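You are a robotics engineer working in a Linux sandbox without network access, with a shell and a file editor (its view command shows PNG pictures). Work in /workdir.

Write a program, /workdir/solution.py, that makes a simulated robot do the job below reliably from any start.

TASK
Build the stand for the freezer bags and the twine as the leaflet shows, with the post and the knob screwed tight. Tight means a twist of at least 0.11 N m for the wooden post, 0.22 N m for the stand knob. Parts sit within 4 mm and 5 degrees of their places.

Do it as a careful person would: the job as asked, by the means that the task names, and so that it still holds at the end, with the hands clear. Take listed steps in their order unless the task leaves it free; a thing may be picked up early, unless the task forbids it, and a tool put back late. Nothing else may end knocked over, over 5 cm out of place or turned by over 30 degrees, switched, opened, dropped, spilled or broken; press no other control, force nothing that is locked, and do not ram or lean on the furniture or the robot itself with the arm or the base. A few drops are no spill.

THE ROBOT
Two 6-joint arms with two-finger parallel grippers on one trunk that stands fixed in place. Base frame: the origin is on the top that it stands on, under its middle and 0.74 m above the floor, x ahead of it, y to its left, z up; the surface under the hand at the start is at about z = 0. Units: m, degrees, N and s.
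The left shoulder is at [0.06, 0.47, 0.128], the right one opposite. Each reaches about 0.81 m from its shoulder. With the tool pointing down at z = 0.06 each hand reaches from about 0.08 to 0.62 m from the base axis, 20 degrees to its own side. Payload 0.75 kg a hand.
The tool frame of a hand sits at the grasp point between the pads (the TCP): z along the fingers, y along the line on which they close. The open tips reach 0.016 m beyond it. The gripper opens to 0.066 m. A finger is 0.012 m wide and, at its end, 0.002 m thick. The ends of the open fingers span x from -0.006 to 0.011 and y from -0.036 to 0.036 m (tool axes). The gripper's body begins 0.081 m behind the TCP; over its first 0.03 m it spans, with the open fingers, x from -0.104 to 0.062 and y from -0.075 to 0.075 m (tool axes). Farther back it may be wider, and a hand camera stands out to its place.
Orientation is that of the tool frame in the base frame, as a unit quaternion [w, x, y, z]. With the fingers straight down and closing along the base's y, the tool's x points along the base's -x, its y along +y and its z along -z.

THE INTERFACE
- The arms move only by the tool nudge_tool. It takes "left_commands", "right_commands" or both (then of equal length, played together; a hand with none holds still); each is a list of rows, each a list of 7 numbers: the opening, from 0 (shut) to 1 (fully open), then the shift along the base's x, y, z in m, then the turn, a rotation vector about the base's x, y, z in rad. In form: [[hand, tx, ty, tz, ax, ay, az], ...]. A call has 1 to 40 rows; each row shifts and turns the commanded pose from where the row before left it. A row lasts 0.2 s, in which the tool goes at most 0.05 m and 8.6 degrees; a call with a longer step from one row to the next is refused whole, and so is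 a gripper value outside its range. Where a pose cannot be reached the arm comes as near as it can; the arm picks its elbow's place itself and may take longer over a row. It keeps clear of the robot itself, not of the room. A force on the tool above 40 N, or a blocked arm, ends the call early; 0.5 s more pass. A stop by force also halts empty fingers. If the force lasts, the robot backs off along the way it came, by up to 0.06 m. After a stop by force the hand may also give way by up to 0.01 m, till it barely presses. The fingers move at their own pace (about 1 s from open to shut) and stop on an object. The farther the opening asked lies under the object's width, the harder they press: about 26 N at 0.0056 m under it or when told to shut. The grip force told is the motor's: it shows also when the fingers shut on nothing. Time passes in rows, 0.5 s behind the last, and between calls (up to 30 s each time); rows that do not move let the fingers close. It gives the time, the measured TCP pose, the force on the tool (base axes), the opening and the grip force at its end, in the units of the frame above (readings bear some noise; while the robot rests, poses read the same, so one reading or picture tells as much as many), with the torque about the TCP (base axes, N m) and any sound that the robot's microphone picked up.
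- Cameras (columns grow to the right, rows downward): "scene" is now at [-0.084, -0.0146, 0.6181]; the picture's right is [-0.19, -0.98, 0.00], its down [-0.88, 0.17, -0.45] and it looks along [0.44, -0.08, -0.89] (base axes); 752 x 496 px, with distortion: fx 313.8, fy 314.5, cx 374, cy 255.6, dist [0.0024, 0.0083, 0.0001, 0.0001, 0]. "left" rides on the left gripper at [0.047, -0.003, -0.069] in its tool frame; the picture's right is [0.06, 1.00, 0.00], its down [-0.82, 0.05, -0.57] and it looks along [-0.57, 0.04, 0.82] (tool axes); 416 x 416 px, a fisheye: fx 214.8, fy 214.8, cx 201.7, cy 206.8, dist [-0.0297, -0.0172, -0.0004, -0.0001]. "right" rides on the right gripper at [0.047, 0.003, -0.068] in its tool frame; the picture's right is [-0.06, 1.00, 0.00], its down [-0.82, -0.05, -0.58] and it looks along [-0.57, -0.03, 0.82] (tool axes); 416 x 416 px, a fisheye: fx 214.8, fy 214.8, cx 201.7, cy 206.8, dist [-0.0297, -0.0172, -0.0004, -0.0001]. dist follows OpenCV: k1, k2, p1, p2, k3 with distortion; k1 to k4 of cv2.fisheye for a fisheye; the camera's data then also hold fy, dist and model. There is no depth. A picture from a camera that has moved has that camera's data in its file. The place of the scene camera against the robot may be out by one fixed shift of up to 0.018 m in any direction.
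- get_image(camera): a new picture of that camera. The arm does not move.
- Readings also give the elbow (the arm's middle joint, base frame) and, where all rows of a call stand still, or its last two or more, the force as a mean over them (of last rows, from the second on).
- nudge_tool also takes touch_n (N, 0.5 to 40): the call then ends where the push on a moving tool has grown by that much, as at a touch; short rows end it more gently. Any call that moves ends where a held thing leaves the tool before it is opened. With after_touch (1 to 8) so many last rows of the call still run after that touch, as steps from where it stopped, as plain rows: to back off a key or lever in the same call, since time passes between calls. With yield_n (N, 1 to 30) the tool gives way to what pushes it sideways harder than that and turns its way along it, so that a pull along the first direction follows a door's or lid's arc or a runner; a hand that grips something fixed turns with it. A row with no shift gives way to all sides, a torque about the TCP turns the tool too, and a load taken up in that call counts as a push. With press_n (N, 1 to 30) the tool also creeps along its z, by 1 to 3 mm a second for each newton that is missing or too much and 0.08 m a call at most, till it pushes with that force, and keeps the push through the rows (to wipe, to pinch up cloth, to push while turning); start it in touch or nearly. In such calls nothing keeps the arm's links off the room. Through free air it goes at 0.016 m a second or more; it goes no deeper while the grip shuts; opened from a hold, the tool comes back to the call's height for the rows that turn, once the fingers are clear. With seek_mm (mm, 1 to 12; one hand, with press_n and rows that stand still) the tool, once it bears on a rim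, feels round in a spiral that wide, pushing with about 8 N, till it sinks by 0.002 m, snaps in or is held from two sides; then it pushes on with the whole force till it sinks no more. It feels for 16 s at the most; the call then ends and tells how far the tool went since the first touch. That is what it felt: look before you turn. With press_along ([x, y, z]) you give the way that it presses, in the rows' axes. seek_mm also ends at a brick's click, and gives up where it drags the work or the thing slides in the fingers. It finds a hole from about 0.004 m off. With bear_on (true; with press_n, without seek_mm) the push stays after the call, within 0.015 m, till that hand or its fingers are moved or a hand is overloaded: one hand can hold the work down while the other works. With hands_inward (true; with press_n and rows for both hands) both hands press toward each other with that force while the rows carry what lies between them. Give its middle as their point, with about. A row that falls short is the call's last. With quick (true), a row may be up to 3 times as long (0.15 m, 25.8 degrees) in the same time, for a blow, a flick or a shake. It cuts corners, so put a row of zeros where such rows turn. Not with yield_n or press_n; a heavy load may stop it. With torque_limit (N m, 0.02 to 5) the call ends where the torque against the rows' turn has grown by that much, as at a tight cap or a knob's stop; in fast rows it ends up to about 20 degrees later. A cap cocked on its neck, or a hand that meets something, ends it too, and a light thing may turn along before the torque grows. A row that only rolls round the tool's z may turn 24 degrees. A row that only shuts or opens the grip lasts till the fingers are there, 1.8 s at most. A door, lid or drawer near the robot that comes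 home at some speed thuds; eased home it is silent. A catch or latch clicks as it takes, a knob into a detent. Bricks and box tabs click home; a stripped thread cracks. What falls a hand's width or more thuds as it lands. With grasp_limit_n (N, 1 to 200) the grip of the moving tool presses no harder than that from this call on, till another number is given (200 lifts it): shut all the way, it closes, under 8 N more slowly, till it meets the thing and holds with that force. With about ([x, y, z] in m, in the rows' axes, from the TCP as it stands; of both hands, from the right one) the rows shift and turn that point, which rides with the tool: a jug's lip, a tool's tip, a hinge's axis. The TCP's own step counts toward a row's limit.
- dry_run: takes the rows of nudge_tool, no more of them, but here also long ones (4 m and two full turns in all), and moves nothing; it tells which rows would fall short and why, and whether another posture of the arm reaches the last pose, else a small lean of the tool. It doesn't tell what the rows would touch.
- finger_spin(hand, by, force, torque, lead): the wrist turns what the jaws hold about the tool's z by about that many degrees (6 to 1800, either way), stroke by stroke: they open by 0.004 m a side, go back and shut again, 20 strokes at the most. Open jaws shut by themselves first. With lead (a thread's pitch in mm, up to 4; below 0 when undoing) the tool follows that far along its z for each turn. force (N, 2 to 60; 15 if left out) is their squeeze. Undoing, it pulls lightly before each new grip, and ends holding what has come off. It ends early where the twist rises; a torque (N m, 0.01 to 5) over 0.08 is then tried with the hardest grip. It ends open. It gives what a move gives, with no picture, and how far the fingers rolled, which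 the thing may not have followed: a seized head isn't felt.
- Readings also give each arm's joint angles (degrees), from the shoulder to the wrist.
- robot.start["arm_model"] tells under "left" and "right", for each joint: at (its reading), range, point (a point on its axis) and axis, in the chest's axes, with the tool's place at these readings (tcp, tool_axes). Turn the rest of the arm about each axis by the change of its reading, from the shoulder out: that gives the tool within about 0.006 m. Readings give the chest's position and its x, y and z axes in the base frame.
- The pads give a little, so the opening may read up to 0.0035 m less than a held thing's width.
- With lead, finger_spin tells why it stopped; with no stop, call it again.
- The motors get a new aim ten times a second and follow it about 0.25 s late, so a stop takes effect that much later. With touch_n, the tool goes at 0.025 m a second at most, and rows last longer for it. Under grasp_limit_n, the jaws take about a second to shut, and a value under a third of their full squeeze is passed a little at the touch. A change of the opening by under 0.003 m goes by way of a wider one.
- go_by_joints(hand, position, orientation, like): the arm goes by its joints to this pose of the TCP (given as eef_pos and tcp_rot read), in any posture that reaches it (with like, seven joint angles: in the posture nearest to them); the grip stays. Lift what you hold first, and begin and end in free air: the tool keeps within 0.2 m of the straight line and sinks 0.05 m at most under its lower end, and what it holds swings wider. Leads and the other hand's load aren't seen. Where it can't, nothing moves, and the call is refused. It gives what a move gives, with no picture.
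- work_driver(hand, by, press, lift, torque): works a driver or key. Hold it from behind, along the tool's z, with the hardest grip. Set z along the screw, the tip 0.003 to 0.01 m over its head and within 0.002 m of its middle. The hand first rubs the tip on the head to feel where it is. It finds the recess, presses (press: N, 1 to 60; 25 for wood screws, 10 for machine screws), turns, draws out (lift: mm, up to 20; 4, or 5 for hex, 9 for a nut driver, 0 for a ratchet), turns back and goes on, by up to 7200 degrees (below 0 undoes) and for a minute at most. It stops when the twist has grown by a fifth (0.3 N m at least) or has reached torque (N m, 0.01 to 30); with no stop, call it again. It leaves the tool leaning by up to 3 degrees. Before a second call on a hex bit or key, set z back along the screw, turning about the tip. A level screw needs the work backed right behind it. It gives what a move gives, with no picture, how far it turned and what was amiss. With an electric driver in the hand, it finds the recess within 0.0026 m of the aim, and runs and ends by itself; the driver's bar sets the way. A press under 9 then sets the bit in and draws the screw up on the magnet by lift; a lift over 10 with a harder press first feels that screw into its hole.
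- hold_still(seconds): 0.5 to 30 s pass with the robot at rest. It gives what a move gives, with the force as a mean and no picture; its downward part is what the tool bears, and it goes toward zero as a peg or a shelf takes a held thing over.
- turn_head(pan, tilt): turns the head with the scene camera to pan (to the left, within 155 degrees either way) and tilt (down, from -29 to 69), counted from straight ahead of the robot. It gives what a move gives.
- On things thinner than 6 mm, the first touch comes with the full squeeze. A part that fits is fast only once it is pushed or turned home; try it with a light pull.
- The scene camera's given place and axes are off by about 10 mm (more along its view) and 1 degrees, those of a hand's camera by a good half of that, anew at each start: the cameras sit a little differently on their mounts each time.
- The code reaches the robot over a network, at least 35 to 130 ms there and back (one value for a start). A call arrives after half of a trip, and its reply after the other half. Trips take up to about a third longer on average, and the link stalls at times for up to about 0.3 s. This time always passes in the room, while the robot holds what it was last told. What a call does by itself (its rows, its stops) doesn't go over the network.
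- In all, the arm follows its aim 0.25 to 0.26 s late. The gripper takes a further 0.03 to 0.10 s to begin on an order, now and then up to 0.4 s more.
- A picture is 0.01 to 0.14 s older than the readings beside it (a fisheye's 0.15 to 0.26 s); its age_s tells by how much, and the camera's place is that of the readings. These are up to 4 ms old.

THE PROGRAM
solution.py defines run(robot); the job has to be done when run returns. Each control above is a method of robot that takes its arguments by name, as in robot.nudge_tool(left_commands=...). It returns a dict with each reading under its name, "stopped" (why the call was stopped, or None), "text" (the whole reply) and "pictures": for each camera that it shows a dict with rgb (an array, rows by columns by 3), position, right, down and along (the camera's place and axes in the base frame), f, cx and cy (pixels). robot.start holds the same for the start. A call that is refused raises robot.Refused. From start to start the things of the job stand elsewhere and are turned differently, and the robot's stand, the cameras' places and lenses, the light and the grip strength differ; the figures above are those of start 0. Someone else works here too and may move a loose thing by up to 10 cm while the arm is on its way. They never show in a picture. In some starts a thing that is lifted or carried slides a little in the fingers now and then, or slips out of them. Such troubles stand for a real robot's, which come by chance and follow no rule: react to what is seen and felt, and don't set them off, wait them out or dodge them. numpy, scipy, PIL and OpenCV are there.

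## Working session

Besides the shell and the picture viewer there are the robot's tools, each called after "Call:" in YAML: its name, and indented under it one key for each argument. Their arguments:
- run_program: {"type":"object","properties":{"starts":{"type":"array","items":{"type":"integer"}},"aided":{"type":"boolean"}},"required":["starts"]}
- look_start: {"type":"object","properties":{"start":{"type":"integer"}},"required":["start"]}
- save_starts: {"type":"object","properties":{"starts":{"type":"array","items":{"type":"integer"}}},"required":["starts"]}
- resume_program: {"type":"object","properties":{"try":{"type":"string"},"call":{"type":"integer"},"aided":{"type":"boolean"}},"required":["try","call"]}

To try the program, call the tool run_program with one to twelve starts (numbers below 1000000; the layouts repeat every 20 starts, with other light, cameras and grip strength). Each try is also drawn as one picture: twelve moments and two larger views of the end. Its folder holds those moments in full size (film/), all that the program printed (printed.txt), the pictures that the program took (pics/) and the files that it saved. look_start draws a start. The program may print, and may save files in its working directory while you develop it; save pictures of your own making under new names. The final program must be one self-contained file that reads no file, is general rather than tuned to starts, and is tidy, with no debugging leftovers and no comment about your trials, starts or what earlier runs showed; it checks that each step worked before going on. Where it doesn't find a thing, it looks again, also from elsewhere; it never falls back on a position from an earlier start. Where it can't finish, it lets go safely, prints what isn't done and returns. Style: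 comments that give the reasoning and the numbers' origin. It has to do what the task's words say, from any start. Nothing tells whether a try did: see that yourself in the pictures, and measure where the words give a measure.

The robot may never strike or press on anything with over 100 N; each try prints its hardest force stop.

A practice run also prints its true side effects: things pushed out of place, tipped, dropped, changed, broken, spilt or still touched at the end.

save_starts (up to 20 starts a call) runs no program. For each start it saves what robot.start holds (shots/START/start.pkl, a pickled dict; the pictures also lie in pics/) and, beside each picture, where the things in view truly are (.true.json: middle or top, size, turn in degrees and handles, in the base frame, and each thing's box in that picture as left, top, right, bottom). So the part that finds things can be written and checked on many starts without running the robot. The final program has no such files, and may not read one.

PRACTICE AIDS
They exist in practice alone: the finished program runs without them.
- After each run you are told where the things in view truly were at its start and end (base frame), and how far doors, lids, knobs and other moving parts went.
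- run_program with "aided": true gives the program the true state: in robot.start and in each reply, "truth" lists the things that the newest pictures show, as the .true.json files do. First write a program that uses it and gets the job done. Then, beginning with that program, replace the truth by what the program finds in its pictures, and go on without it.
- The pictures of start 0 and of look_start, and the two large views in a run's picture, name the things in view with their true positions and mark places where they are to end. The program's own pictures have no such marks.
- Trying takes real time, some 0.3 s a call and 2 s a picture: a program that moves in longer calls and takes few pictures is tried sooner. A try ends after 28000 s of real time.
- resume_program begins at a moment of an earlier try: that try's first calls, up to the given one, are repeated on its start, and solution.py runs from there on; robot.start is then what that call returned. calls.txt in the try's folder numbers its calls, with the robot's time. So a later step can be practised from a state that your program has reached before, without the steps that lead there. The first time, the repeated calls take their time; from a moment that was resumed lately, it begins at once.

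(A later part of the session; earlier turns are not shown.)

```bash
cd /workdir && cat src/80_job*
```

```text
# ---------------------------------------------------------------- the job

ATTEMPTS = 8  # at each step; a knob that has fallen on its head alone takes three


class Job:
    """Builds the stand, step by step as the leaflet shows."""

    def __init__(self, robot):
        self.link, self.world = Link(robot), World()
        self.head, self.arms = Head(self.link), [Arm(self.link, side) for side in SHOULDERS]
        self.bearings = Bearings(self.world.stand, [*self.arms, self.head])
        self.workers = [Worker(arm, self.world, self.bearings) for arm in self.arms]

    def views(self):
        """Further views of the table: with the head turned, and then with each hand."""
        for pan in (-55, 55, -115, 115):
            yield self.head.look(pan, self.arms)
        for inward in (55, 15, 95):
            for worker in self.workers:
                yield worker.look_out(inward * DEG)

    def find_stand(self, view):
        world, stand = self.world, self.world.stand
        if stand.pose is not None and self.bearings.sight(self.head, view, world.things(stand)):
            return
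        score, T = Finder(view, stand, world).find()
        if score < POSSIBLE:
            raise Trouble("the base is nowhere to be seen")
        stand.pose = T
        self.bearings.sight(self.head, view, world.things(stand), [0.03])

    def survey(self, wanted=None):
        """Looks over the table with both hands out of the way, and further if the wanted part is in doubt."""
        world, held = self.world, [arm.load for arm in self.arms]
        for worker in self.workers:
            worker.withdraw()
        view = self.head.look(0, self.arms)
        self.find_stand(view)
        for item in world.items[1:]:
            if item.on_stand:
                item.pose = world.goal(item)
            elif item not in held:
                best, views = Finder(view, item, world).find(), self.views()
                while item is wanted and best[0] < SURE and (other := next(views, None)):
                    best = max(best, Finder(other, item, world).find(), key=first)
                if best[0] >= (POSSIBLE if item.pose is None else SURE):
                    item.pose = best[1]
                    item.on_stand = world.over_seat(item)
        if wanted and wanted.pose is None and wanted not in held:
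            raise Trouble(f"the {wanted.name} is nowhere to be seen")

    def prepare(self):
        """Finds the base, and on it the errors of all cameras. What was seen with those errors is forgotten."""
        try:
            self.survey()
            for worker in self.workers:
                worker.calibrate()
                worker.withdraw()
        finally:
            for item in self.world.things(self.world.stand):
                item.pose = None

    def draw_near(self):
        """Slides the base to where the hands reach it well, if that gains 13 mm or more and there is room."""
        world, stand = self.world, self.world.stand
        self.survey()
        shifts = grid(*[np.linspace(-0.15, 0.15, 51)] * 2, [0])
        strains = strain(shifted(stand.pose, shifts))
        order = np.argsort(strains + 0.15 * norm(shifts))
        marble = apply(stand.pose, grid(np.linspace(-1, 1, 13) * MARBLE.length / 2,
                                        np.linspace(-1, 1, 7) * MARBLE.width / 2, [0.008]))
        for shift in shifts[order[strains[order] < strain(stand.pose, 0.013)]]:
            way = marble + np.linspace(0, 1, 9)[:, None, None] * shift
            room = np.array([thing.distance(way).min(1) for thing in [TRUNK, *world.things(stand)]])
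            if np.all(room >= np.minimum(room[:, :1], 0.018)):
                return self.nearest(stand).draw_base(shift)

    def choose_sides(self):
        """The base is the same end for end, so the roll and the spool each get the handier rod."""
        world, costs = self.world, []
        for _ in range(2):
            world.roll.seat, world.spool.seat = world.spool.seat, world.roll.seat
            costs.append(sum(min(self.plan(part)[0], 100) for part in (world.roll, world.spool)
                             if part.pose is not None))
        if costs[0] < costs[1]:
            world.roll.seat, world.spool.seat = world.spool.seat, world.roll.seat

    def plan(self, part, onward=Planner.seating):
        """The grasp that suits both a part's place and where it goes next: cost, worker, part's pose, tool pose."""
        poses, choices = [part.pose], []
        if part.shape in (ROLL, SPOOL):
            # They are the same end for end.
            poses = [T for T in part.either_end(part.pose) if T[2, 2] > -0.5]
        for T in poses:
            holds, own = grasps(part, T)
            for worker in self.workers:
                cost, tools = worker.planner.handle(part, T, holds, rise_out(part))
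                if (able := cost < np.inf).any():
                    cost[able] += own[able] + onward(worker.planner, part, holds[able])[0]
                choices.append((cost.min(), worker, T, tools[cost.argmin()]))
        return min(choices, key=first)

    def fetch(self, part):
        """Takes a part in a grasp that can seat it, or else in one that can turn it over. Gives the worker."""
        if part.misses or part.pose[2, 2] < 0.9:
            self.alone(self.nearest(part)).examine(part)
        if part is self.world.roll and not part.on_stand:
            self.choose_sides()
        for onward in (Planner.seating, Planner.parking):
            cost, worker, part.pose, tool = self.plan(part, onward)
            if cost < np.inf:
                self.alone(worker).take(part, tool)
                return worker
        part.forget()
        raise Trouble(f"no hand can get hold of the {part.name}")

    def nearest(self, item):
        return min(self.workers, key=lambda worker: norm(item.foot - SHOULDERS[worker.arm.side]))

    def alone(self, worker):
        """Gets the other arm out of a worker's way."""
        for other in self.workers:
            if other is not worker:
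                other.withdraw()
        return worker

    def fit(self, part):
        """Puts a part in its place. One that seemed amiss gets a second look before it is taken off again."""

        def sits(worker):
            # 4 mm are allowed, and a view is good to about 1 mm across and 2 mm in height.
            return norm((worker.inspect(part) - Z * part.seat.thread) * [1, 1, 0.5]) < 0.0032

        self.survey(part)
        if part.on_stand and sits(self.nearest(part)):
            return
        worker = next((worker for worker in self.workers if worker.arm.load is part), None) or self.fetch(part)
        worker.seat()
        if not sits(worker):
            raise Trouble(f"the {part.name} does not sit right")

    def tighten(self, part):
        worker = self.alone(self.nearest(part))
        worker.screw(part)
        if norm(worker.inspect(part)) > 0.0035:
            raise Trouble(f"the {part.name} is not right down")

    def add(self, part):
        self.fit(part)
        if part.seat.torque:
            self.tighten(part)
        self.world.attach(part)

    def attempt(self, step, *arguments):
        """Does a step, and starts it over after a trouble. Every second time, a held part is set down first."""
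        for count in range(1, ATTEMPTS + 1):
            try:
                self.recover(empty_handed=count % 2 == 1)
                return step(*arguments)
            except Trouble as trouble:
                if count == ATTEMPTS:
                    raise
                print("Trying again, since", trouble)

    def recover(self, empty_handed):
        """Brings both hands up into free air, shut on nothing but a part that they carry."""
        for worker in self.workers:
            arm = worker.arm
            if arm.load and not worker.holds(arm.load.shape.width):
                arm.load = None
            if not arm.load and arm.opening == 0:
                arm.jaws(min(arm.width + 0.014, FULL_OPENING))
            worker.leave()
            if arm.load and empty_handed:
                worker.set_down()

    def build(self):
        for worker in self.workers:
            self.attempt(worker.wake)
        self.attempt(self.prepare)
        self.attempt(self.draw_near)
        for part in self.world.parts:
            self.attempt(self.add, part)

    def stand_back(self):
        for worker in self.workers:
            worker.withdraw()


def run(robot):
    job = Job(robot)
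    for stage in (job.build, lambda: job.attempt(job.stand_back)):
        try:
            stage()
        except Trouble as trouble:
            print("Given up, since", trouble)
    missing = [part.name for part in job.world.parts if part in job.world.items]
    print("Not fitted: " + ", ".join(missing) if missing else "The stand is built.")
```

```bash
cd /workdir && cat src/10_geometry.py src/20_camera.py
```

```text
"""Builds the stand for the freezer bags and the twine.

In the leaflet's order: the post is screwed onto the base's stud, the two rods go into the sockets
with their points up, the roll and the spool go over the rods, the yoke goes on top, and the knob
is screwed down on it.

The holes leave about 1 mm of play, while the arms' readings are off by up to 30 mm. So all work
is done by eye. Things are found by their colours and placed by fitting their outlines to the
picture's edges. Each camera is set right against the marble base, and anew whenever it sees it.
A part is measured in the fingers before it is seated, and on the stand afterwards. A step that
fails a check is begun again, with a new look over the table.
"""

import cv2
import numpy as np
from numpy.linalg import inv
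from scipy.sparse.csgraph import dijkstra
from scipy.spatial.transform import Rotation

# ---------------------------------------------------------------- geometry
# Poses are 4 x 4 matrices in the robot's base frame; lengths are in m, angles in rad.

X, Y, Z = np.eye(3)
FLAT = np.array([1.0, 1.0, 0.0])
DEG = np.pi / 180


def first(entry):
    return entry[0]


def norm(v):
    return np.linalg.norm(v, axis=-1)


def unit(v):
    v = np.asarray(v, float)
    return v / np.maximum(norm(v), 1e-12)[..., None]


def rot(vector):
    return cv2.Rodrigues(np.asarray(vector, float))[0]


def rotvec(matrix):
    return Rotation.from_matrix(matrix).as_rotvec()


def swing(a, b):
    """The shortest rotation vector that takes the direction a to b."""
    axis = np.cross(a, b)
    return unit(axis) * np.arctan2(norm(axis), np.dot(a, b))


def heading(v):
    return np.arctan2(v[..., 1], v[..., 0])


def pose(position=(0, 0, 0), axes=np.eye(3)):
    """One pose, or a stack of them."""
    T = np.zeros(np.broadcast_shapes(np.shape(position)[:-1], np.shape(axes)[:-2]) + (4, 4))
    T[..., :3, :3], T[..., :3, 3], T[..., 3, 3] = axes, position, 1
    return T


def spin(axis, angles):
    """Poses that turn about an axis through the origin."""
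    K, angles = np.cross(np.eye(3), axis), np.asarray(angles)[..., None, None]
    return pose(axes=np.eye(3) + np.sin(angles) * K + (1 - np.cos(angles)) * (K @ K))


def apply(T, points):
    """Points carried by a pose; by a stack of poses, one set of points for each."""
    origin = T[..., None, :3, 3] if T.ndim > 2 else T[:3, 3]
    return np.asarray(points, float) @ np.swapaxes(T[..., :3, :3], -1, -2) + origin


def shifted(T, shift):
    return pose(T[..., :3, 3] + shift, T[..., :3, :3])


def turned(T, vector, pivot):
    R = rot(vector)
    return pose(pivot - R @ pivot, R) @ T


def moved(T, step, pivot):
    """T turned by step[3:] about the pivot and then shifted by step[:3]."""
    return shifted(turned(T, step[3:], pivot), step[:3])


def gap(A, B, pivot):
    """The step for moved() that takes the pose A to B."""
    D = B @ inv(A)
    return np.r_[apply(D, pivot) - pivot, rotvec(D[:3, :3])]


def grid(*axes):
    return np.stack(np.meshgrid(*axes, indexing="ij"), -1).reshape(-1, len(axes))


# ---------------------------------------------------------------- kinematics
# Link lengths and ranges as robot.start["arm_model"] gives them. The six joints are waist,
# shoulder, elbow, forearm roll, wrist pitch and wrist roll, all counted as on the right arm.

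SHOULDERS = {"left": np.array([0.06, 0.47, 0.128]), "right": np.array([0.06, -0.47, 0.128])}
UPPER_ARM, CRANK = np.hypot(0.3, 0.0596), np.arctan2(0.0596, 0.3)
FOREARM, HAND = 0.3, 0.1997
# The working ranges also stay clear of the stretched elbow and of the straight wrist, where
# small moves of the tool would call for large ones of the joints.
JOINT_LOW = np.array([-170, -70, 36, -150, 15, -165]) * DEG
JOINT_HIGH = np.array([170, 66, 160, 150, 120, 165]) * DEG
JOINT_AXES = np.array([Z, Y, Y, Z, Y, Z])
DOWN = np.diag([-1.0, 1.0, -1.0])


def chain(side, q):
    """The frames of the six joints, each turned by its own angle."""
    waist, shoulder, elbow, twist, pitch, roll = np.moveaxis(q, -1, 0)
    frames = [pose(SHOULDERS[side]) @ spin(Z, waist)]
    for link in (spin(Y, shoulder + CRANK), pose(Z * UPPER_ARM) @ spin(Y, elbow - CRANK),
                 pose(Z * FOREARM) @ spin(Z, twist), spin(Y, pitch), spin(Z, roll) @ pose(Z * HAND)):
        frames.append(frames[-1] @ link)
    return frames


def forward(side, q):
    return chain(side, q)[-1]


def joints(side, T):
    """Joint angles for tool poses, elbow up. Out of reach gives the stretched arm."""
    w = T[..., :3, 3] - HAND * T[..., :3, 2] - SHOULDERS[side]
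    bend = np.arccos(np.clip((norm(w) ** 2 - UPPER_ARM**2 - FOREARM**2) / (2 * UPPER_ARM * FOREARM), -1, 1))
    lift = np.arctan2(FOREARM * np.sin(bend), UPPER_ARM + FOREARM * np.cos(bend))
    waist, shoulder, elbow = heading(w), np.arctan2(norm(w[..., :2]), w[..., 2]) - lift - CRANK, bend + CRANK
    M = spin(Y, -shoulder - elbow) @ spin(Z, -waist) @ T
    return np.stack([waist, shoulder, elbow, heading(M[..., 2]), np.arccos(np.clip(M[..., 2, 2], -1, 1)),
                     np.arctan2(M[..., 2, 1], -M[..., 2, 0])], -1)


def aimed(bearing, lean, roll):
    """Tool axes: fingers down, leaned so that they point toward the bearing, then rolled."""
    return rot(Z * bearing) @ rot(-Y * lean) @ DOWN @ rot(Z * roll)


# ---------------------------------------------------------------- pictures


def sample(image, pixels):
    """The image's values at pixel positions of any array shape."""
    flat = np.asarray(pixels, np.float32).reshape(-1, 2)
    count = len(flat)
    padded = np.pad(flat, ((0, -count % 256 if count else 256), (0, 0))).reshape(-1, 256, 2)
    values = cv2.remap(image, padded, None, cv2.INTER_CUBIC, borderMode=cv2.BORDER_REPLICATE)
    return values.reshape(-1, *image.shape[2:])[:count].reshape(pixels.shape[:-1] + image.shape[2:])


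class View:
    """A picture with its lens and the camera's pose (axes: right, down, along)."""

    def __init__(self, picture):
        self.rgb = cv2.GaussianBlur(picture["rgb"].astype(np.float32), (0, 0), 0.6)
        axes = np.array([picture["right"], picture["down"], picture["along"]], float).T
        self.pose = pose(picture["position"], rot(rotvec(axes)))
        self.focal = np.array([picture["f"], picture["fy"]])
        self.centre = np.array([picture["cx"], picture["cy"]])
        self.dist = np.array(picture["dist"], float)
        self.fisheye = picture["model"] == "fisheye"
        # Pixels that show nothing of the room: the border, a fisheye's black corners (its
        # image circle has a radius of 230 px) and, set by the arm, the fingers.
        self.blind = np.ones(self.rgb.shape[:2], np.float32)
        self.blind[3:-3, 3:-3] = 0
        if self.fisheye:
            self.blind[norm(self.pixels() - self.centre) > 222] = 1
        self.softened = {}
        self.earlier = self  # the first view that was taken from the same place

    def soft(self, blur):
        """The logarithm of the blurred picture, in which a contrast is the same in any light."""
        if blur not in self.softened:
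            self.softened[blur] = np.log(cv2.GaussianBlur(self.rgb, (0, 0), blur / 2) + 6)
        return self.softened[blur]

    def likeness(self, colour):
        """For each pixel, how well (0 to 1) it suits a colour.

        A colour is a range each of lightness, redness and blueness. All three are counted from
        the grey table's, which takes out the lamp's and the camera's cast."""
        table = self.project(grid(np.arange(0, 0.5, 0.02), np.arange(-0.45, 0.45, 0.02), [0]))
        table = np.vstack([table[self.shows(table)], self.centre])
        red, green, blue = cv2.split(self.soft(1) - np.median(sample(self.soft(1), table), 0))
        likeness = 1
        for value, (low, high), fade in zip(((red + green + blue) / 3, red - green, blue - green),
                                            colour, (0.25, 0.07, 0.08)):
            likeness = likeness * np.clip(1 - np.maximum(low - value, value - high) / fade, 0, 1)
        return likeness.astype(np.float32)

    def streaks(self):
        """The same for a lying rod, which mirrors the ceiling: a thin, light streak, and rather a new one."""
        now, then = self.soft(1).min(2), self.earlier.soft(1).min(2)
        thin = np.clip(cv2.morphologyEx(now, cv2.MORPH_TOPHAT, np.ones((11, 11))) / 0.12, 0, 1)
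        return thin * np.clip(0.55 + 3 * (now - then), 0.55, 1)

    @property
    def eye(self):
        return self.pose[:3, 3]

    def pixels(self):
        return np.moveaxis(np.indices(self.blind.shape)[::-1], 0, -1).astype(float)

    def project(self, points):
        x, y, z = np.moveaxis((np.asarray(points, float) - self.eye) @ self.pose[:3, :3], -1, 0)
        k = self.dist
        if self.fisheye:
            r = np.hypot(x, y) + 1e-12
            angle = np.minimum(np.arctan2(r, z), 1.5)
            scale = angle * np.polyval([*k[::-1], 1], angle**2) / r
            u, v = x * scale, y * scale
        else:
            z = np.maximum(z, 0.3 * np.hypot(x, y))
            a, b = x / z, y / z
            r2 = a * a + b * b
            scale = np.polyval([k[4], k[1], k[0], 1], r2)
            u = a * scale + 2 * k[2] * a * b + k[3] * (r2 + 2 * a * a)
            v = b * scale + 2 * k[3] * a * b + k[2] * (r2 + 2 * b * b)
        return np.stack([u, v], -1) * self.focal + self.centre

    def rays(self, pixels):
        d = (np.asarray(pixels, float) - self.centre) / self.focal
        if self.fisheye:
            angle = r = norm(d)[..., None]
            for _ in range(8):
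                angle = np.minimum(r / np.polyval([*self.dist[::-1], 1], angle**2), 1.5)
            local = np.concatenate([unit(d) * np.sin(angle), np.cos(angle)], -1)
        else:
            d = cv2.undistortPoints(d.reshape(-1, 1, 2), np.eye(3), self.dist).reshape(d.shape)
            local = unit(np.concatenate([d, np.ones_like(d[..., :1])], -1))
        return local @ self.pose[:3, :3].T

    def shows(self, pixels):
        return sample(self.blind, pixels) < 0.5

    def cover(self, balls):
        """Marks spheres (x, y, z, radius) that stand before the camera as blind."""
        for ball in balls[(balls[:, :3] - self.eye) @ self.pose[:3, 2] > 2 * balls[:, 3]]:
            skin = self.project(ball[:3] + ball[3] * unit(grid(*[[-1, 0, 1]] * 3)))
            cv2.fillConvexPoly(self.blind, cv2.convexHull(skin.astype(np.int32)), 1)

    def trace(self, outline):
        """An outline in the picture: its pixels and the unit normals that point outward."""
        points, along, outward = np.moveaxis(outline, -2, 0)[:3]
        pixels = self.project(points)
        normals = unit(self.project(points + 1e-4 * along) - pixels)[..., ::-1] * [-1, 1]
        side = np.sum((self.project(points + 1e-4 * outward) - pixels) * normals, -1)
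        return pixels, normals * np.where(side < 0, -1, 1)[..., None]

    def edges(self, pixels, normals, contrast, reach):
        """The likeliest edge within reach (px) along each normal: its offset and a weight.

        contrast is the direction in RGB in which the inside differs from the outside, or
        zero where any change of colour counts."""
        steps = np.arange(-reach - 1, reach + 1.1, 0.5)
        line = pixels[:, None] + steps[:, None] * normals[:, None]
        beside = normals[:, None, ::-1] * [-1, 1]
        profile = sum(sample(self.rgb, line + k * beside) for k in (-1, 0, 1)) / 3
        change = profile[:, :-2] - profile[:, 2:]
        slope = np.where(contrast.any(1)[:, None],
                         np.maximum(np.sum(change * contrast[:, None], -1), 0), norm(change))
        before, here, after = slope[:, :-2], slope[:, 1:-1], slope[:, 2:]
        steps = steps[2:-2]
        merit = ((here > before) & (here >= after)) * np.sqrt(here) * np.exp(-(steps / reach) ** 2 / 2)
        best = np.arange(len(pixels)), merit.argmax(1)
        bend = np.maximum(2 * here[best] - before[best] - after[best], 1e-6)
        offsets = steps[best[1]] + np.clip((after[best] - before[best]) / bend / 4, -0.25, 0.25)
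        # Grain makes slopes of 2 to 3 grey levels a pixel; from 8 on an edge counts fully.
        weights = np.clip((here[best] - 2.5) / 5.5, 0, 1) * (merit[best] > 0)
        return offsets, weights * self.shows(pixels + offsets[:, None] * normals)


# An outline is an array (n, 4, 3): for each of its samples the point, the direction along the
# edge, a direction out of the thing, and the expected contrast (see View.edges).

ANY, DARKER, LESS_BLUE = np.zeros(3), unit([-1, -1, -1]), -Z


def line(a, b, count, outward, contrast=ANY):
    a, b = np.asarray(a, float), np.asarray(b, float)
    points = a + (b - a) * (np.arange(count)[:, None] + 0.5) / count
    return np.stack(np.broadcast_arrays(points, unit(b - a), outward, contrast), 1)


def arc(centre, radius, count, middle=0.0, half=np.pi, contrast=ANY):
    angles = middle + half * ((2 * np.arange(count) + 1) / count - 1)
    outward = np.stack([np.cos(angles), np.sin(angles), 0 * angles], 1)
    return np.stack(np.broadcast_arrays(centre + radius * outward, np.cross(Z, outward), outward, contrast), 1)


def placed(T, outline):
    """An outline taken from a thing's own frame to the pose T, or to each of a stack."""
    result = np.broadcast_to(outline, T.shape[:-2] + outline.shape).copy()
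    result[..., :3, :] = outline[:, :3] @ np.swapaxes(T[..., None, :3, :3], -1, -2)
    result[..., 0, :] += T[..., None, :3, 3]
    return result


def in_sight(eye, points, screens):
    """Which points none of the screening things hides, or nearly hides, from the eye."""
    shares = np.linspace(0.05, 0.99, 70)[:, None]
    rays = eye + (points - eye) * shares[..., None]
    slack = np.minimum(0.01 * shares, 0.25 * (1 - shares)) * norm(points - eye)
    seen = np.ones(len(points), bool)
    for thing in screens:
        seen &= (thing.distance(rays) > slack).all(0)
    return seen


def doubt(shifts, turns, axes=np.eye(3)):
    """The covariance of a step (see moved), from its spreads along and about the given axes."""
    frame = np.kron(np.eye(2), axes)
    return frame @ np.diag(np.r_[np.ones(3) * shifts, np.ones(3) * turns] ** 2 + 1e-12) @ frame.T


class Fit:
    """The pose at which a shape's outline lies on the picture's edges.

    covariance says how far the guess may be off, as a step about the pivot. support is the
    share of the visible outline that met an edge, count the number of such samples, and
    information the inverse covariance of what the picture alone says."""

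    def __init__(self, view, shape, guess, covariance, pivot=None, screens=(), reach=5, step=np.zeros(6)):
        pivot = guess[:3, 3] if pivot is None else pivot
        self.prior, self.step, self.pose = inv(covariance), step.copy(), moved(guess, step, pivot)
        swell = 0
        for index, reach in enumerate(np.r_[np.geomspace(reach, 2, 4), 2]):
            if index % 3 == 0:
                whole = shape.outline(apply(inv(self.pose), view.eye))
                own = whole[in_sight(view.eye, apply(self.pose, whole[:, 0]), screens)]
            outline = placed(self.pose, own)
            points = outline[:, 0]
            pixels, normals = view.trace(outline)
            visible = view.shows(pixels)
            offsets, weights = view.edges(pixels, normals, outline[:, 3], reach)
            weights = weights * visible
            slopes = np.stack([np.sum((view.project(points + 1e-5 * axis) - pixels) * normals, 1) / 1e-5
                               for axis in (X, Y, Z)], 1)
            # Single edges are good to 0.2 px, but neighbours err together: count 0.55 px, and
            # for edges close to the camera the 0.25 mm to which the shapes are known.
            noise = np.hypot(0.55, 0.00025 * norm(slopes))
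            slopes = np.hstack([slopes, np.cross(points - pivot - self.step[:3], slopes)])
            for _ in range(4):
                misses = offsets - np.sum((view.project(apply(self.pose, own[:, 0])) - pixels) * normals, 1)
                trust = weights / (1 + (1.8 * (misses - swell) / (noise * reach)) ** 2) ** 2 / noise**2
                # Glare and blur swell or shrink the whole outline by about 0.7 px, which must
                # not be taken for nearness.
                shares = trust / (trust.sum() + 1 / 0.7**2)
                swell, pull = shares @ misses, (slopes - shares @ slopes).T * trust
                self.information = pull @ slopes
                self.step += np.linalg.solve(self.information + self.prior, pull @ misses - self.prior @ self.step)
                self.pose = moved(guess, self.step, pivot)
        self.count = np.sum(weights * (np.abs(misses - np.clip(swell, -0.7, 0.7)) < 1.7 * noise))
        self.visible = visible.sum()
        # A scrap of outline proves little, so at least 40 % of the whole counts as visible.
        self.support = self.count / max(self.visible, 0.4 * len(whole), 1)

    def merit(self):
        """The support, less what it took to get there from the guess."""
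        return self.support - 0.004 * self.step @ self.prior @ self.step


def edge_merit(view, outlines, blur):
    """How well outlines (..., n, 4, 3) lie on edges when a few pixels (blur) don't matter."""
    image = view.soft(blur)
    pixels, normals = view.trace(outlines)
    change = sample(image, pixels - blur * normals) - sample(image, pixels + blur * normals)
    contrast = outlines[..., 3, :]
    step = np.where(contrast.any(-1), np.sum(change * contrast, -1), norm(change))
    # Capped, so that the whole outline counts for more than a few hard edges.
    return np.mean(np.clip(step / 0.5, -0.5, 1) * view.shows(pixels), -1)


def search(view, shape, guess, covariance, screens=(), pivot=None):
    """A Fit whose guess may be many pixels off: it starts from the best of a cloud of poses."""
    pivot = guess[:3, 3] if pivot is None else pivot
    outline = placed(guess, shape.outline(apply(inv(guess), view.eye)))
    outline = outline[in_sight(view.eye, outline[:, 0], screens)]
    outline = placed(pose(-pivot), outline[::1 + len(outline) // 70])
    random, root = np.random.default_rng(0), np.linalg.cholesky(covariance)
    cloud = np.zeros((1, 6))
    for scatter, count, blur in ((1.2, 1500, 5), (0.35, 40, 3), (0.12, 30, 2)) if len(outline) else ():
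        cloud = np.vstack([cloud, (cloud + scatter * random.normal(size=(count, *cloud.shape))).reshape(-1, 6)])
        steps = cloud @ root.T
        poses = pose(pivot + steps[:, :3], Rotation.from_rotvec(steps[:, 3:]).as_matrix())
        merit = edge_merit(view, placed(poses, outline), blur) - 0.002 * norm(cloud) ** 2
        cloud = cloud[np.argsort(-merit)[:15]]
    # The guess itself is tried too, also with a short reach, lest a harder edge nearby draw it off.
    starts = (5, np.zeros(6)), (3, np.zeros(6)), (5, root @ cloud[0])
    return max((Fit(view, shape, guess, covariance, pivot, screens, *start) for start in starts), key=Fit.merit)


def triangulate(views, shape, guess, covariance, screens):
    """A search through several views in turn, each narrowing the next one's doubt. Gives their fits."""
    fits = []
    for view in views:
        fit = search(view, shape, guess, covariance, screens, apply(guess, Z * shape.height / 2))
        # From one view to the next, the camera's place is good to about 1 mm.
        guess, covariance = fit.pose, inv(fit.prior + fit.information / 4) + doubt(0.001, 0.3 * DEG)
        fits.append(fit)
    return fits
```

```bash
cd /workdir && cat src/30_shapes.py src/35_hand.py
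```

```text
# ---------------------------------------------------------------- shapes
# A shape's frame sits in the middle of its underside, z up. Each gives the distance of points
# to it, and its outline as seen from an eye.


def solid(*beyond):
    """The distance to a solid, from how far a point lies beyond each pair of its faces."""
    return np.sqrt(sum(np.maximum(b, 0) ** 2 for b in beyond)) + np.minimum(np.max(beyond, 0), 0)


class Round:
    """A turned part, given by the corners (radius, height; in mm) of its profile from the foot up.

    It may have bores (their radii at the foot and the top), and stripes (heights at which its side
    changes colour)."""

    def __init__(self, *corners, bores=(0, 0), stripes=()):
        self.corners = np.array(corners) / 1000
        self.radius, self.height = self.corners.max(0)
        self.width = 2 * self.radius
        self.body = self.corners[self.corners[:, 0] > 0.35 * self.radius, 1].max()  # its height without a stud
        self.bores, self.stripes = np.array(bores) / 1000, np.array(stripes) / 1000

    def distance(self, p):
        r, z = np.hypot(p[..., 0], p[..., 1]), p[..., 2]
        return np.min([solid(r - radius, np.abs(z - height / 2) - height / 2)
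                       for radius, height in ((self.radius, self.body), self.corners[-1])], 0)

    def outline(self, eye):
        radii, heights = self.corners.T
        # Each face of the profile shows within an angle to either side of the eye's bearing.
        outward, upward = np.diff(np.r_[0, radii, 0]), np.r_[0, np.diff(heights), 0]
        beside = np.r_[0, radii] + outward * (eye[2] - np.r_[heights[0], heights]) / (upward + 1e-9)
        shown = np.arccos(np.clip(beside / (norm(eye[:2]) + 1e-9), -1, 1))
        slopes = np.arctan2(upward, outward)
        pieces = [arc(Z * height, bore, 14 * (bore > 0 and shows), contrast=DARKER)
                  for bore, height, shows in zip(self.bores, (0, self.height), (eye[2] < 0, eye[2] > self.height))]
        for sign in (-1, 1):
            # The outline runs along a face where that turns away, and from face to face along a rim.
            for k, (radius, height) in enumerate(self.corners):
                half, side = abs(shown[k + 1] - shown[k]) / 2, rot(Z * sign * shown[k])[:, 0]
                if 0.3 < shown[k] < np.pi - 0.3:
                    ends = side * radii[k - 1] + Z * heights[k - 1], side * radius + Z * height
                    pieces.append(line(*ends, int(np.sqrt(upward[k] / 0.0003)), side))
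                if slopes[k + 1] > slopes[k]:
                    count, middle = round(half * (3 + radius / 0.003)), sign * (shown[k] + shown[k + 1]) / 2
                    pieces.append(arc(Z * height, radius, count, middle, half))
        for height in self.stripes:
            half = 0.8 * np.arccos(self.radius / max(norm(eye[:2]), self.radius))
            pieces.append(arc(Z * height, self.radius, int(8 * half), 0, half))
        return placed(spin(Z, heading(eye)), np.concatenate(pieces))

    def balls(self):
        """Spheres (x, y, z, radius) that fill it: a row along its axis, or rings if it is stout."""
        size = min(self.radius, 0.008)
        ring = arc(0 * Z, self.radius - size, 8 if self.radius > size else 1)[:, 0]
        heights = np.linspace(size, self.height - size, int(self.height / 0.012) + 1)
        return np.array([[x, y, z, size] for z in heights for x, y, _ in ring])


class Slab:
    """A flat block, long along its x, with holes (x, radius) on its middle line."""

    def __init__(self, length, width, height, holes=(), hole_contrast=DARKER):
        self.length, self.width, self.height = length, width, height
        self.holes, self.hole_contrast = holes, hole_contrast

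    def distance(self, p):
        return solid(np.abs(p[..., 0]) - self.length / 2, np.abs(p[..., 1]) - self.width / 2,
                     np.abs(p[..., 2] - self.height / 2) - self.height / 2)

    def sides(self):
        """For each side: its outward direction, its foot's middle and half its straight span."""
        half = np.array([self.length, self.width, 0]) / 2
        return [(side, side * half, along * (0.95 * half - 0.003))
                for side, along in ((X, Y), (-X, Y), (Y, X), (-Y, X))]

    def outline(self, eye):
        pieces = [arc(X * x + Z * self.height, radius, 16, contrast=self.hole_contrast)
                  for x, radius in self.holes]
        for side, foot, span in self.sides():
            top = foot + Z * self.height
            # A side face that shows as a sliver (0.3 to 4 px) blurs its two edges into one.
            face = norm(np.cross(unit(np.cross(foot - eye, span)), unit(np.cross(top - eye, span))))
            face *= np.sign((eye - foot) @ side)
            for middle in [top] if face < 0.0015 else [top, foot] if face > 0.018 else []:
                pieces.append(line(middle - span, middle + span, int(norm(span) / 0.0027), side))
        return np.concatenate(pieces)

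    def balls(self):
        size = self.height / 2
        return grid(np.linspace(-1, 1, 15) * (self.length / 2 - size),
                    np.linspace(-1, 1, 3) * (self.width / 2 - size), [size], [size])


class Tray(Slab):
    """A floor with a low rim, of which only the upper edge shows well."""

    FLOOR, RIM = 0.004, 0.01

    def distance(self, p):
        beyond = np.maximum(np.abs(p[..., 0]) - self.length / 2, np.abs(p[..., 1]) - self.width / 2)
        return np.minimum(solid(beyond, p[..., 2] - self.FLOOR),
                          solid(np.abs(beyond + 0.003) - 0.003, p[..., 2] - self.height))

    def outline(self, eye):
        return np.concatenate([line(foot + Z * self.height - span, foot + Z * self.height + span, 24, side)
                               for side, foot, span in self.sides()])


class Balls:
    """Spheres, as rows of x, y, z and radius."""

    def __init__(self, rows):
        self.rows = np.array(rows, float)

    def distance(self, p):
        centres = self.rows[:, :3]
        squares = norm(p)[..., None] ** 2 - 2 * p @ centres.T + norm(centres) ** 2
        return np.min(np.sqrt(np.abs(squares)) - self.rows[:, 3], -1)


class Thing:
    """A shape at a pose."""

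    def __init__(self, shape, T):
        self.shape, self.pose = shape, T

    @property
    def foot(self):
        return self.pose[:3, 3]

    def distance(self, points):
        return self.shape.distance(apply(inv(self.pose), points))


class Upper:
    """The outline of a shape above a height."""

    def __init__(self, shape, height):
        self.shape, self.height = shape, height

    def outline(self, eye):
        whole = self.shape.outline(eye)
        return whole[whole[:, 0, 2] > self.height]


class Group:
    """Things fixed to each other. The first ones give the outline; the others only take up room."""

    def __init__(self, outlined, others=()):
        self.outlined, self.others = list(outlined), list(others)

    def distance(self, p):
        return np.min([member.distance(p) for member in self.outlined + self.others], 0)

    def outline(self, eye):
        pieces = []
        for member in self.outlined:
            outline = placed(member.pose, member.shape.outline(apply(inv(member.pose), eye)))
            rest = [other for other in self.outlined + self.others if other is not member]
            pieces.append(outline[in_sight(eye, outline[:, 0], rest)])
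        return np.concatenate(pieces)


# ---------------------------------------------------------------- the kit
# Sizes are measured in close pictures. Colours are ranges for View.likeness.

SOCKET_X, SOCKET_FLOOR, BASE_TOP = 0.064, 0.006, 0.026
MARBLE = Slab(0.216, 0.104, 0.024, [(-SOCKET_X, 0.0086), (SOCKET_X, 0.0086)], LESS_BLUE)
YOKE = Slab(0.168, 0.036, 0.010, [(-SOCKET_X, 0.006), (0, 0.005), (SOCKET_X, 0.006)])
STUD = Round((4, 0), (4, 40))
POST = Round((12, 0), (12, 140), (4, 140), (4, 162))
ROD = Round((5, 0), (5, 167), (2, 177))
# A rod is a mirror. Seen along its length it melts into the ground, and only its point shows surely.
ROD_POINT = Upper(ROD, 0.15)
ROLL = Round((21.8, 1), (23.5, 3), (23.5, 127), (21.8, 129), (10, 130), bores=(8.8, 8.8), stripes=(46, 79))
SPOOL = Round((22, 2), (25.3, 5), (25.3, 95), (22, 98), (10, 100), bores=(9, 9))
KNOB = Round((17.2, 0), (17, 24), bores=(4.5, 0))

# The rack is part of its tray; the post and the two rods stand in it at these places.
RACK_PLACES = np.array([[0.056, 0.04, Tray.FLOOR], [-0.004, 0.04, Tray.FLOOR], [-0.058, 0.04, Tray.FLOOR]])
RACK = Slab(0.178, 0.051, 0.03, list(zip(RACK_PLACES[:, 0], (0.0127, 0.0057, 0.0057))))
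POST_TRAY = Group([Thing(Tray(0.198, 0.188, Tray.RIM), pose()), Thing(RACK, pose([0, 0.04, Tray.FLOOR]))])
# The refill tray has two pegs, 43 mm from its rim, and two bars that bear the yoke.
PEG, PEG_PLACES, PEG_GAP, BAR_TOP = Round((6, 0), (6, 20)), grid([-0.05, 0.05], [0.04], [0]), 0.043, 0.016
REFILL_TRAY = Group([Thing(Tray(0.21, 0.19, Tray.RIM), pose())],
                    [Thing(PEG, pose(place)) for place in PEG_PLACES]
                    + [Thing(Slab(0.01, 0.05, BAR_TOP), pose([x, -0.05, 0])) for x in (-0.035, 0.035)])
# An A3 board that leans back by 28 degrees, and the prop behind it. Its frame is at its lower edge.
BOARD = spin(X, 62 * DEG) @ pose([0, 0.1485, -Tray.FLOOR])
LEAFLET = Group([Thing(Tray(0.42, 0.297, Tray.FLOOR), BOARD)], [Thing(Slab(0.42, 0.08, 0.2), pose(Y * 0.155))])
PRINTED_KNOBS = [-0.058, -0.054, Tray.FLOOR], [-0.021, -0.001, Tray.FLOOR]

WHITE = (0.25, 2), (-0.08, 0.08), (-0.1, 0.08)
PAPER = (-0.4, 2), (-0.04, 0.08), (-0.1, 0.06)
GREY = (-0.7, 0.3), (-0.08, 0.08), (-0.06, 0.1)
BLACK = (-3, -0.38), (-0.11, 0.08), (-0.06, 0.12)
WOOD = (-0.9, 0.3), (0.24, 0.5), (-0.7, -0.25)
TWINE = (-0.7, 0.35), (0.1, 0.23), (-0.5, -0.2)
BEIGE = (-0.3, 0.6), (0.04, 0.17), (-0.33, -0.14)
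BLUE = (-0.7, 0.7), (-0.8, -0.22), (0.1, 0.6)
GREEN = (-0.9, 0.2), (-0.5, -0.15), (-0.3, -0.06)
STEEL = None  # has no colour of its own


# ---------------------------------------------------------------- the hand

FULL_OPENING, FINGERTIP = 0.066, 0.016
# Spheres (x, y, z, radius; tool frame) that cover one finger, with y counted from its pad ...
FINGER_BALLS = np.array([(3, 1, 12, 4), (-1, 3, 3, 5), (5, 3, 3, 5), (-4, 6, -7, 7), (7, 6, -7, 7),
                         (-7, 10, -20, 9), (9, 10, -20, 9), (-11, 15, -35, 12), (11, 15, -35, 12),
                         (-13, 18, -52, 15), (13, 18, -52, 15), (-9, 18, -72, 15), (9, 18, -72, 15)]) / 1000
# ... and the rest of the hand: the fingers' rail, the camera, the body, its motor and the wrist.
HAND_BALLS = np.array([*grid([-9, 9], range(-63, 64, 21), [-94], [16]), (51, 0, -87, 12), (32, 0, -90, 8),
                       (-15, 0, -115, 34), (-62, 0, -128, 22), (-97, -12, -120, 24), (-97, 12, -120, 24),
                       (0, 0, -160, 42), (0, 0, -200, 40)]) / 1000
LINK_BALLS = grid([0], [0], np.linspace(0, 0.27, 7), [0.042])

# The cameras' nominal places in the tool frame, from the robot's description.
MOUNTS = {"left": pose([0.0471, -0.0028, -0.068], rot([-0.4899, -0.4618, 1.4603])),
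          "right": pose([0.047, 0.0028, -0.0677], rot([-0.4691, -0.498, 1.575]))}


class Fingers:
    """Both fingers at an opening, in the tool frame."""

    # Straight edges of one finger, triangulated from hand-camera pictures: both ends in mm
    # (y from the pad), the number of samples, and the side on which the room shows.
    EDGES = [((6.1, 0.1, 16.1), (-0.5, 0.0, 16.0), 4, Z),
             ((-2.89, 0.28, 13.25), (-23.41, 5.93, -44.77), 24, -X),
             ((17.55, 22.82, -31.84), (8.73, 2.97, 12.77), 20, Z),
             ((8.81, 5.85, -38.9), (9.42, 7.95, -45.5), 6, -X),
             ((13.77, 6.95, -47.69), (18.67, 7.56, -52.94), 8, -Z),
             ((17.58, 7.82, -55.82), (8.04, 7.62, -55.91), 8, Z),
             ((-18.51, 7.49, -57.55), (-19.04, 7.71, -61.97), 4, -X)]
    # Corners of a hull round that finger, in the same frame.
    HULL = [(8, -0.5, 17), (-2, -0.5, 17), (8, 3, 17), (-28, 6, -57), (-20, 6, -80),
            (27, 6, -52), (27, 6, -80), (24, 34, -47), (24, 34, -80)]

    def __init__(self, width):
        self.width = width

    def both(self, millimetres):
        points = np.array(millimetres) / 1000 + Y * self.width / 2
        return points, points * [1, -1, 1]

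    def outline(self, eye=None):
        return np.concatenate([line(*ends, count, outward, DARKER)
                               for a, b, count, outward in self.EDGES for ends in self.both([a, b])])

    def hide(self, view, tool):
        """Marks the fingers as blind in their camera's view."""
        for corners in self.both(self.HULL):
            between = corners[:, None, None] + (corners - corners[:, None])[:, :, None] * np.linspace(0, 1, 5)[:, None]
            hull = cv2.convexHull(view.project(apply(tool, between.reshape(-1, 3))).astype(np.int32))
            cv2.fillConvexPoly(view.blind, hull, 1)
            cv2.polylines(view.blind, [hull], True, 1, 5)


def find_mount(view, side, width):
    """Where the camera truly sits on the tool (up to 13 mm off), from the open fingers."""
    view.pose = MOUNTS[side]
    fingers = Fingers(width)
    shifts = grid(*[np.arange(-0.016, 0.0161, 0.002)] * 3)
    outlines = np.repeat(fingers.outline()[None, ::2], len(shifts), 0)
    outlines[:, :, 0] += shifts[:, None]
    guess = pose(shifts[edge_merit(view, outlines, 4).argmax()])
    fit = Fit(view, fingers, guess, doubt(0.005, 0.6 * DEG), pivot=view.eye, reach=10)
    return fit.support, inv(fit.pose) @ MOUNTS[side]
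```

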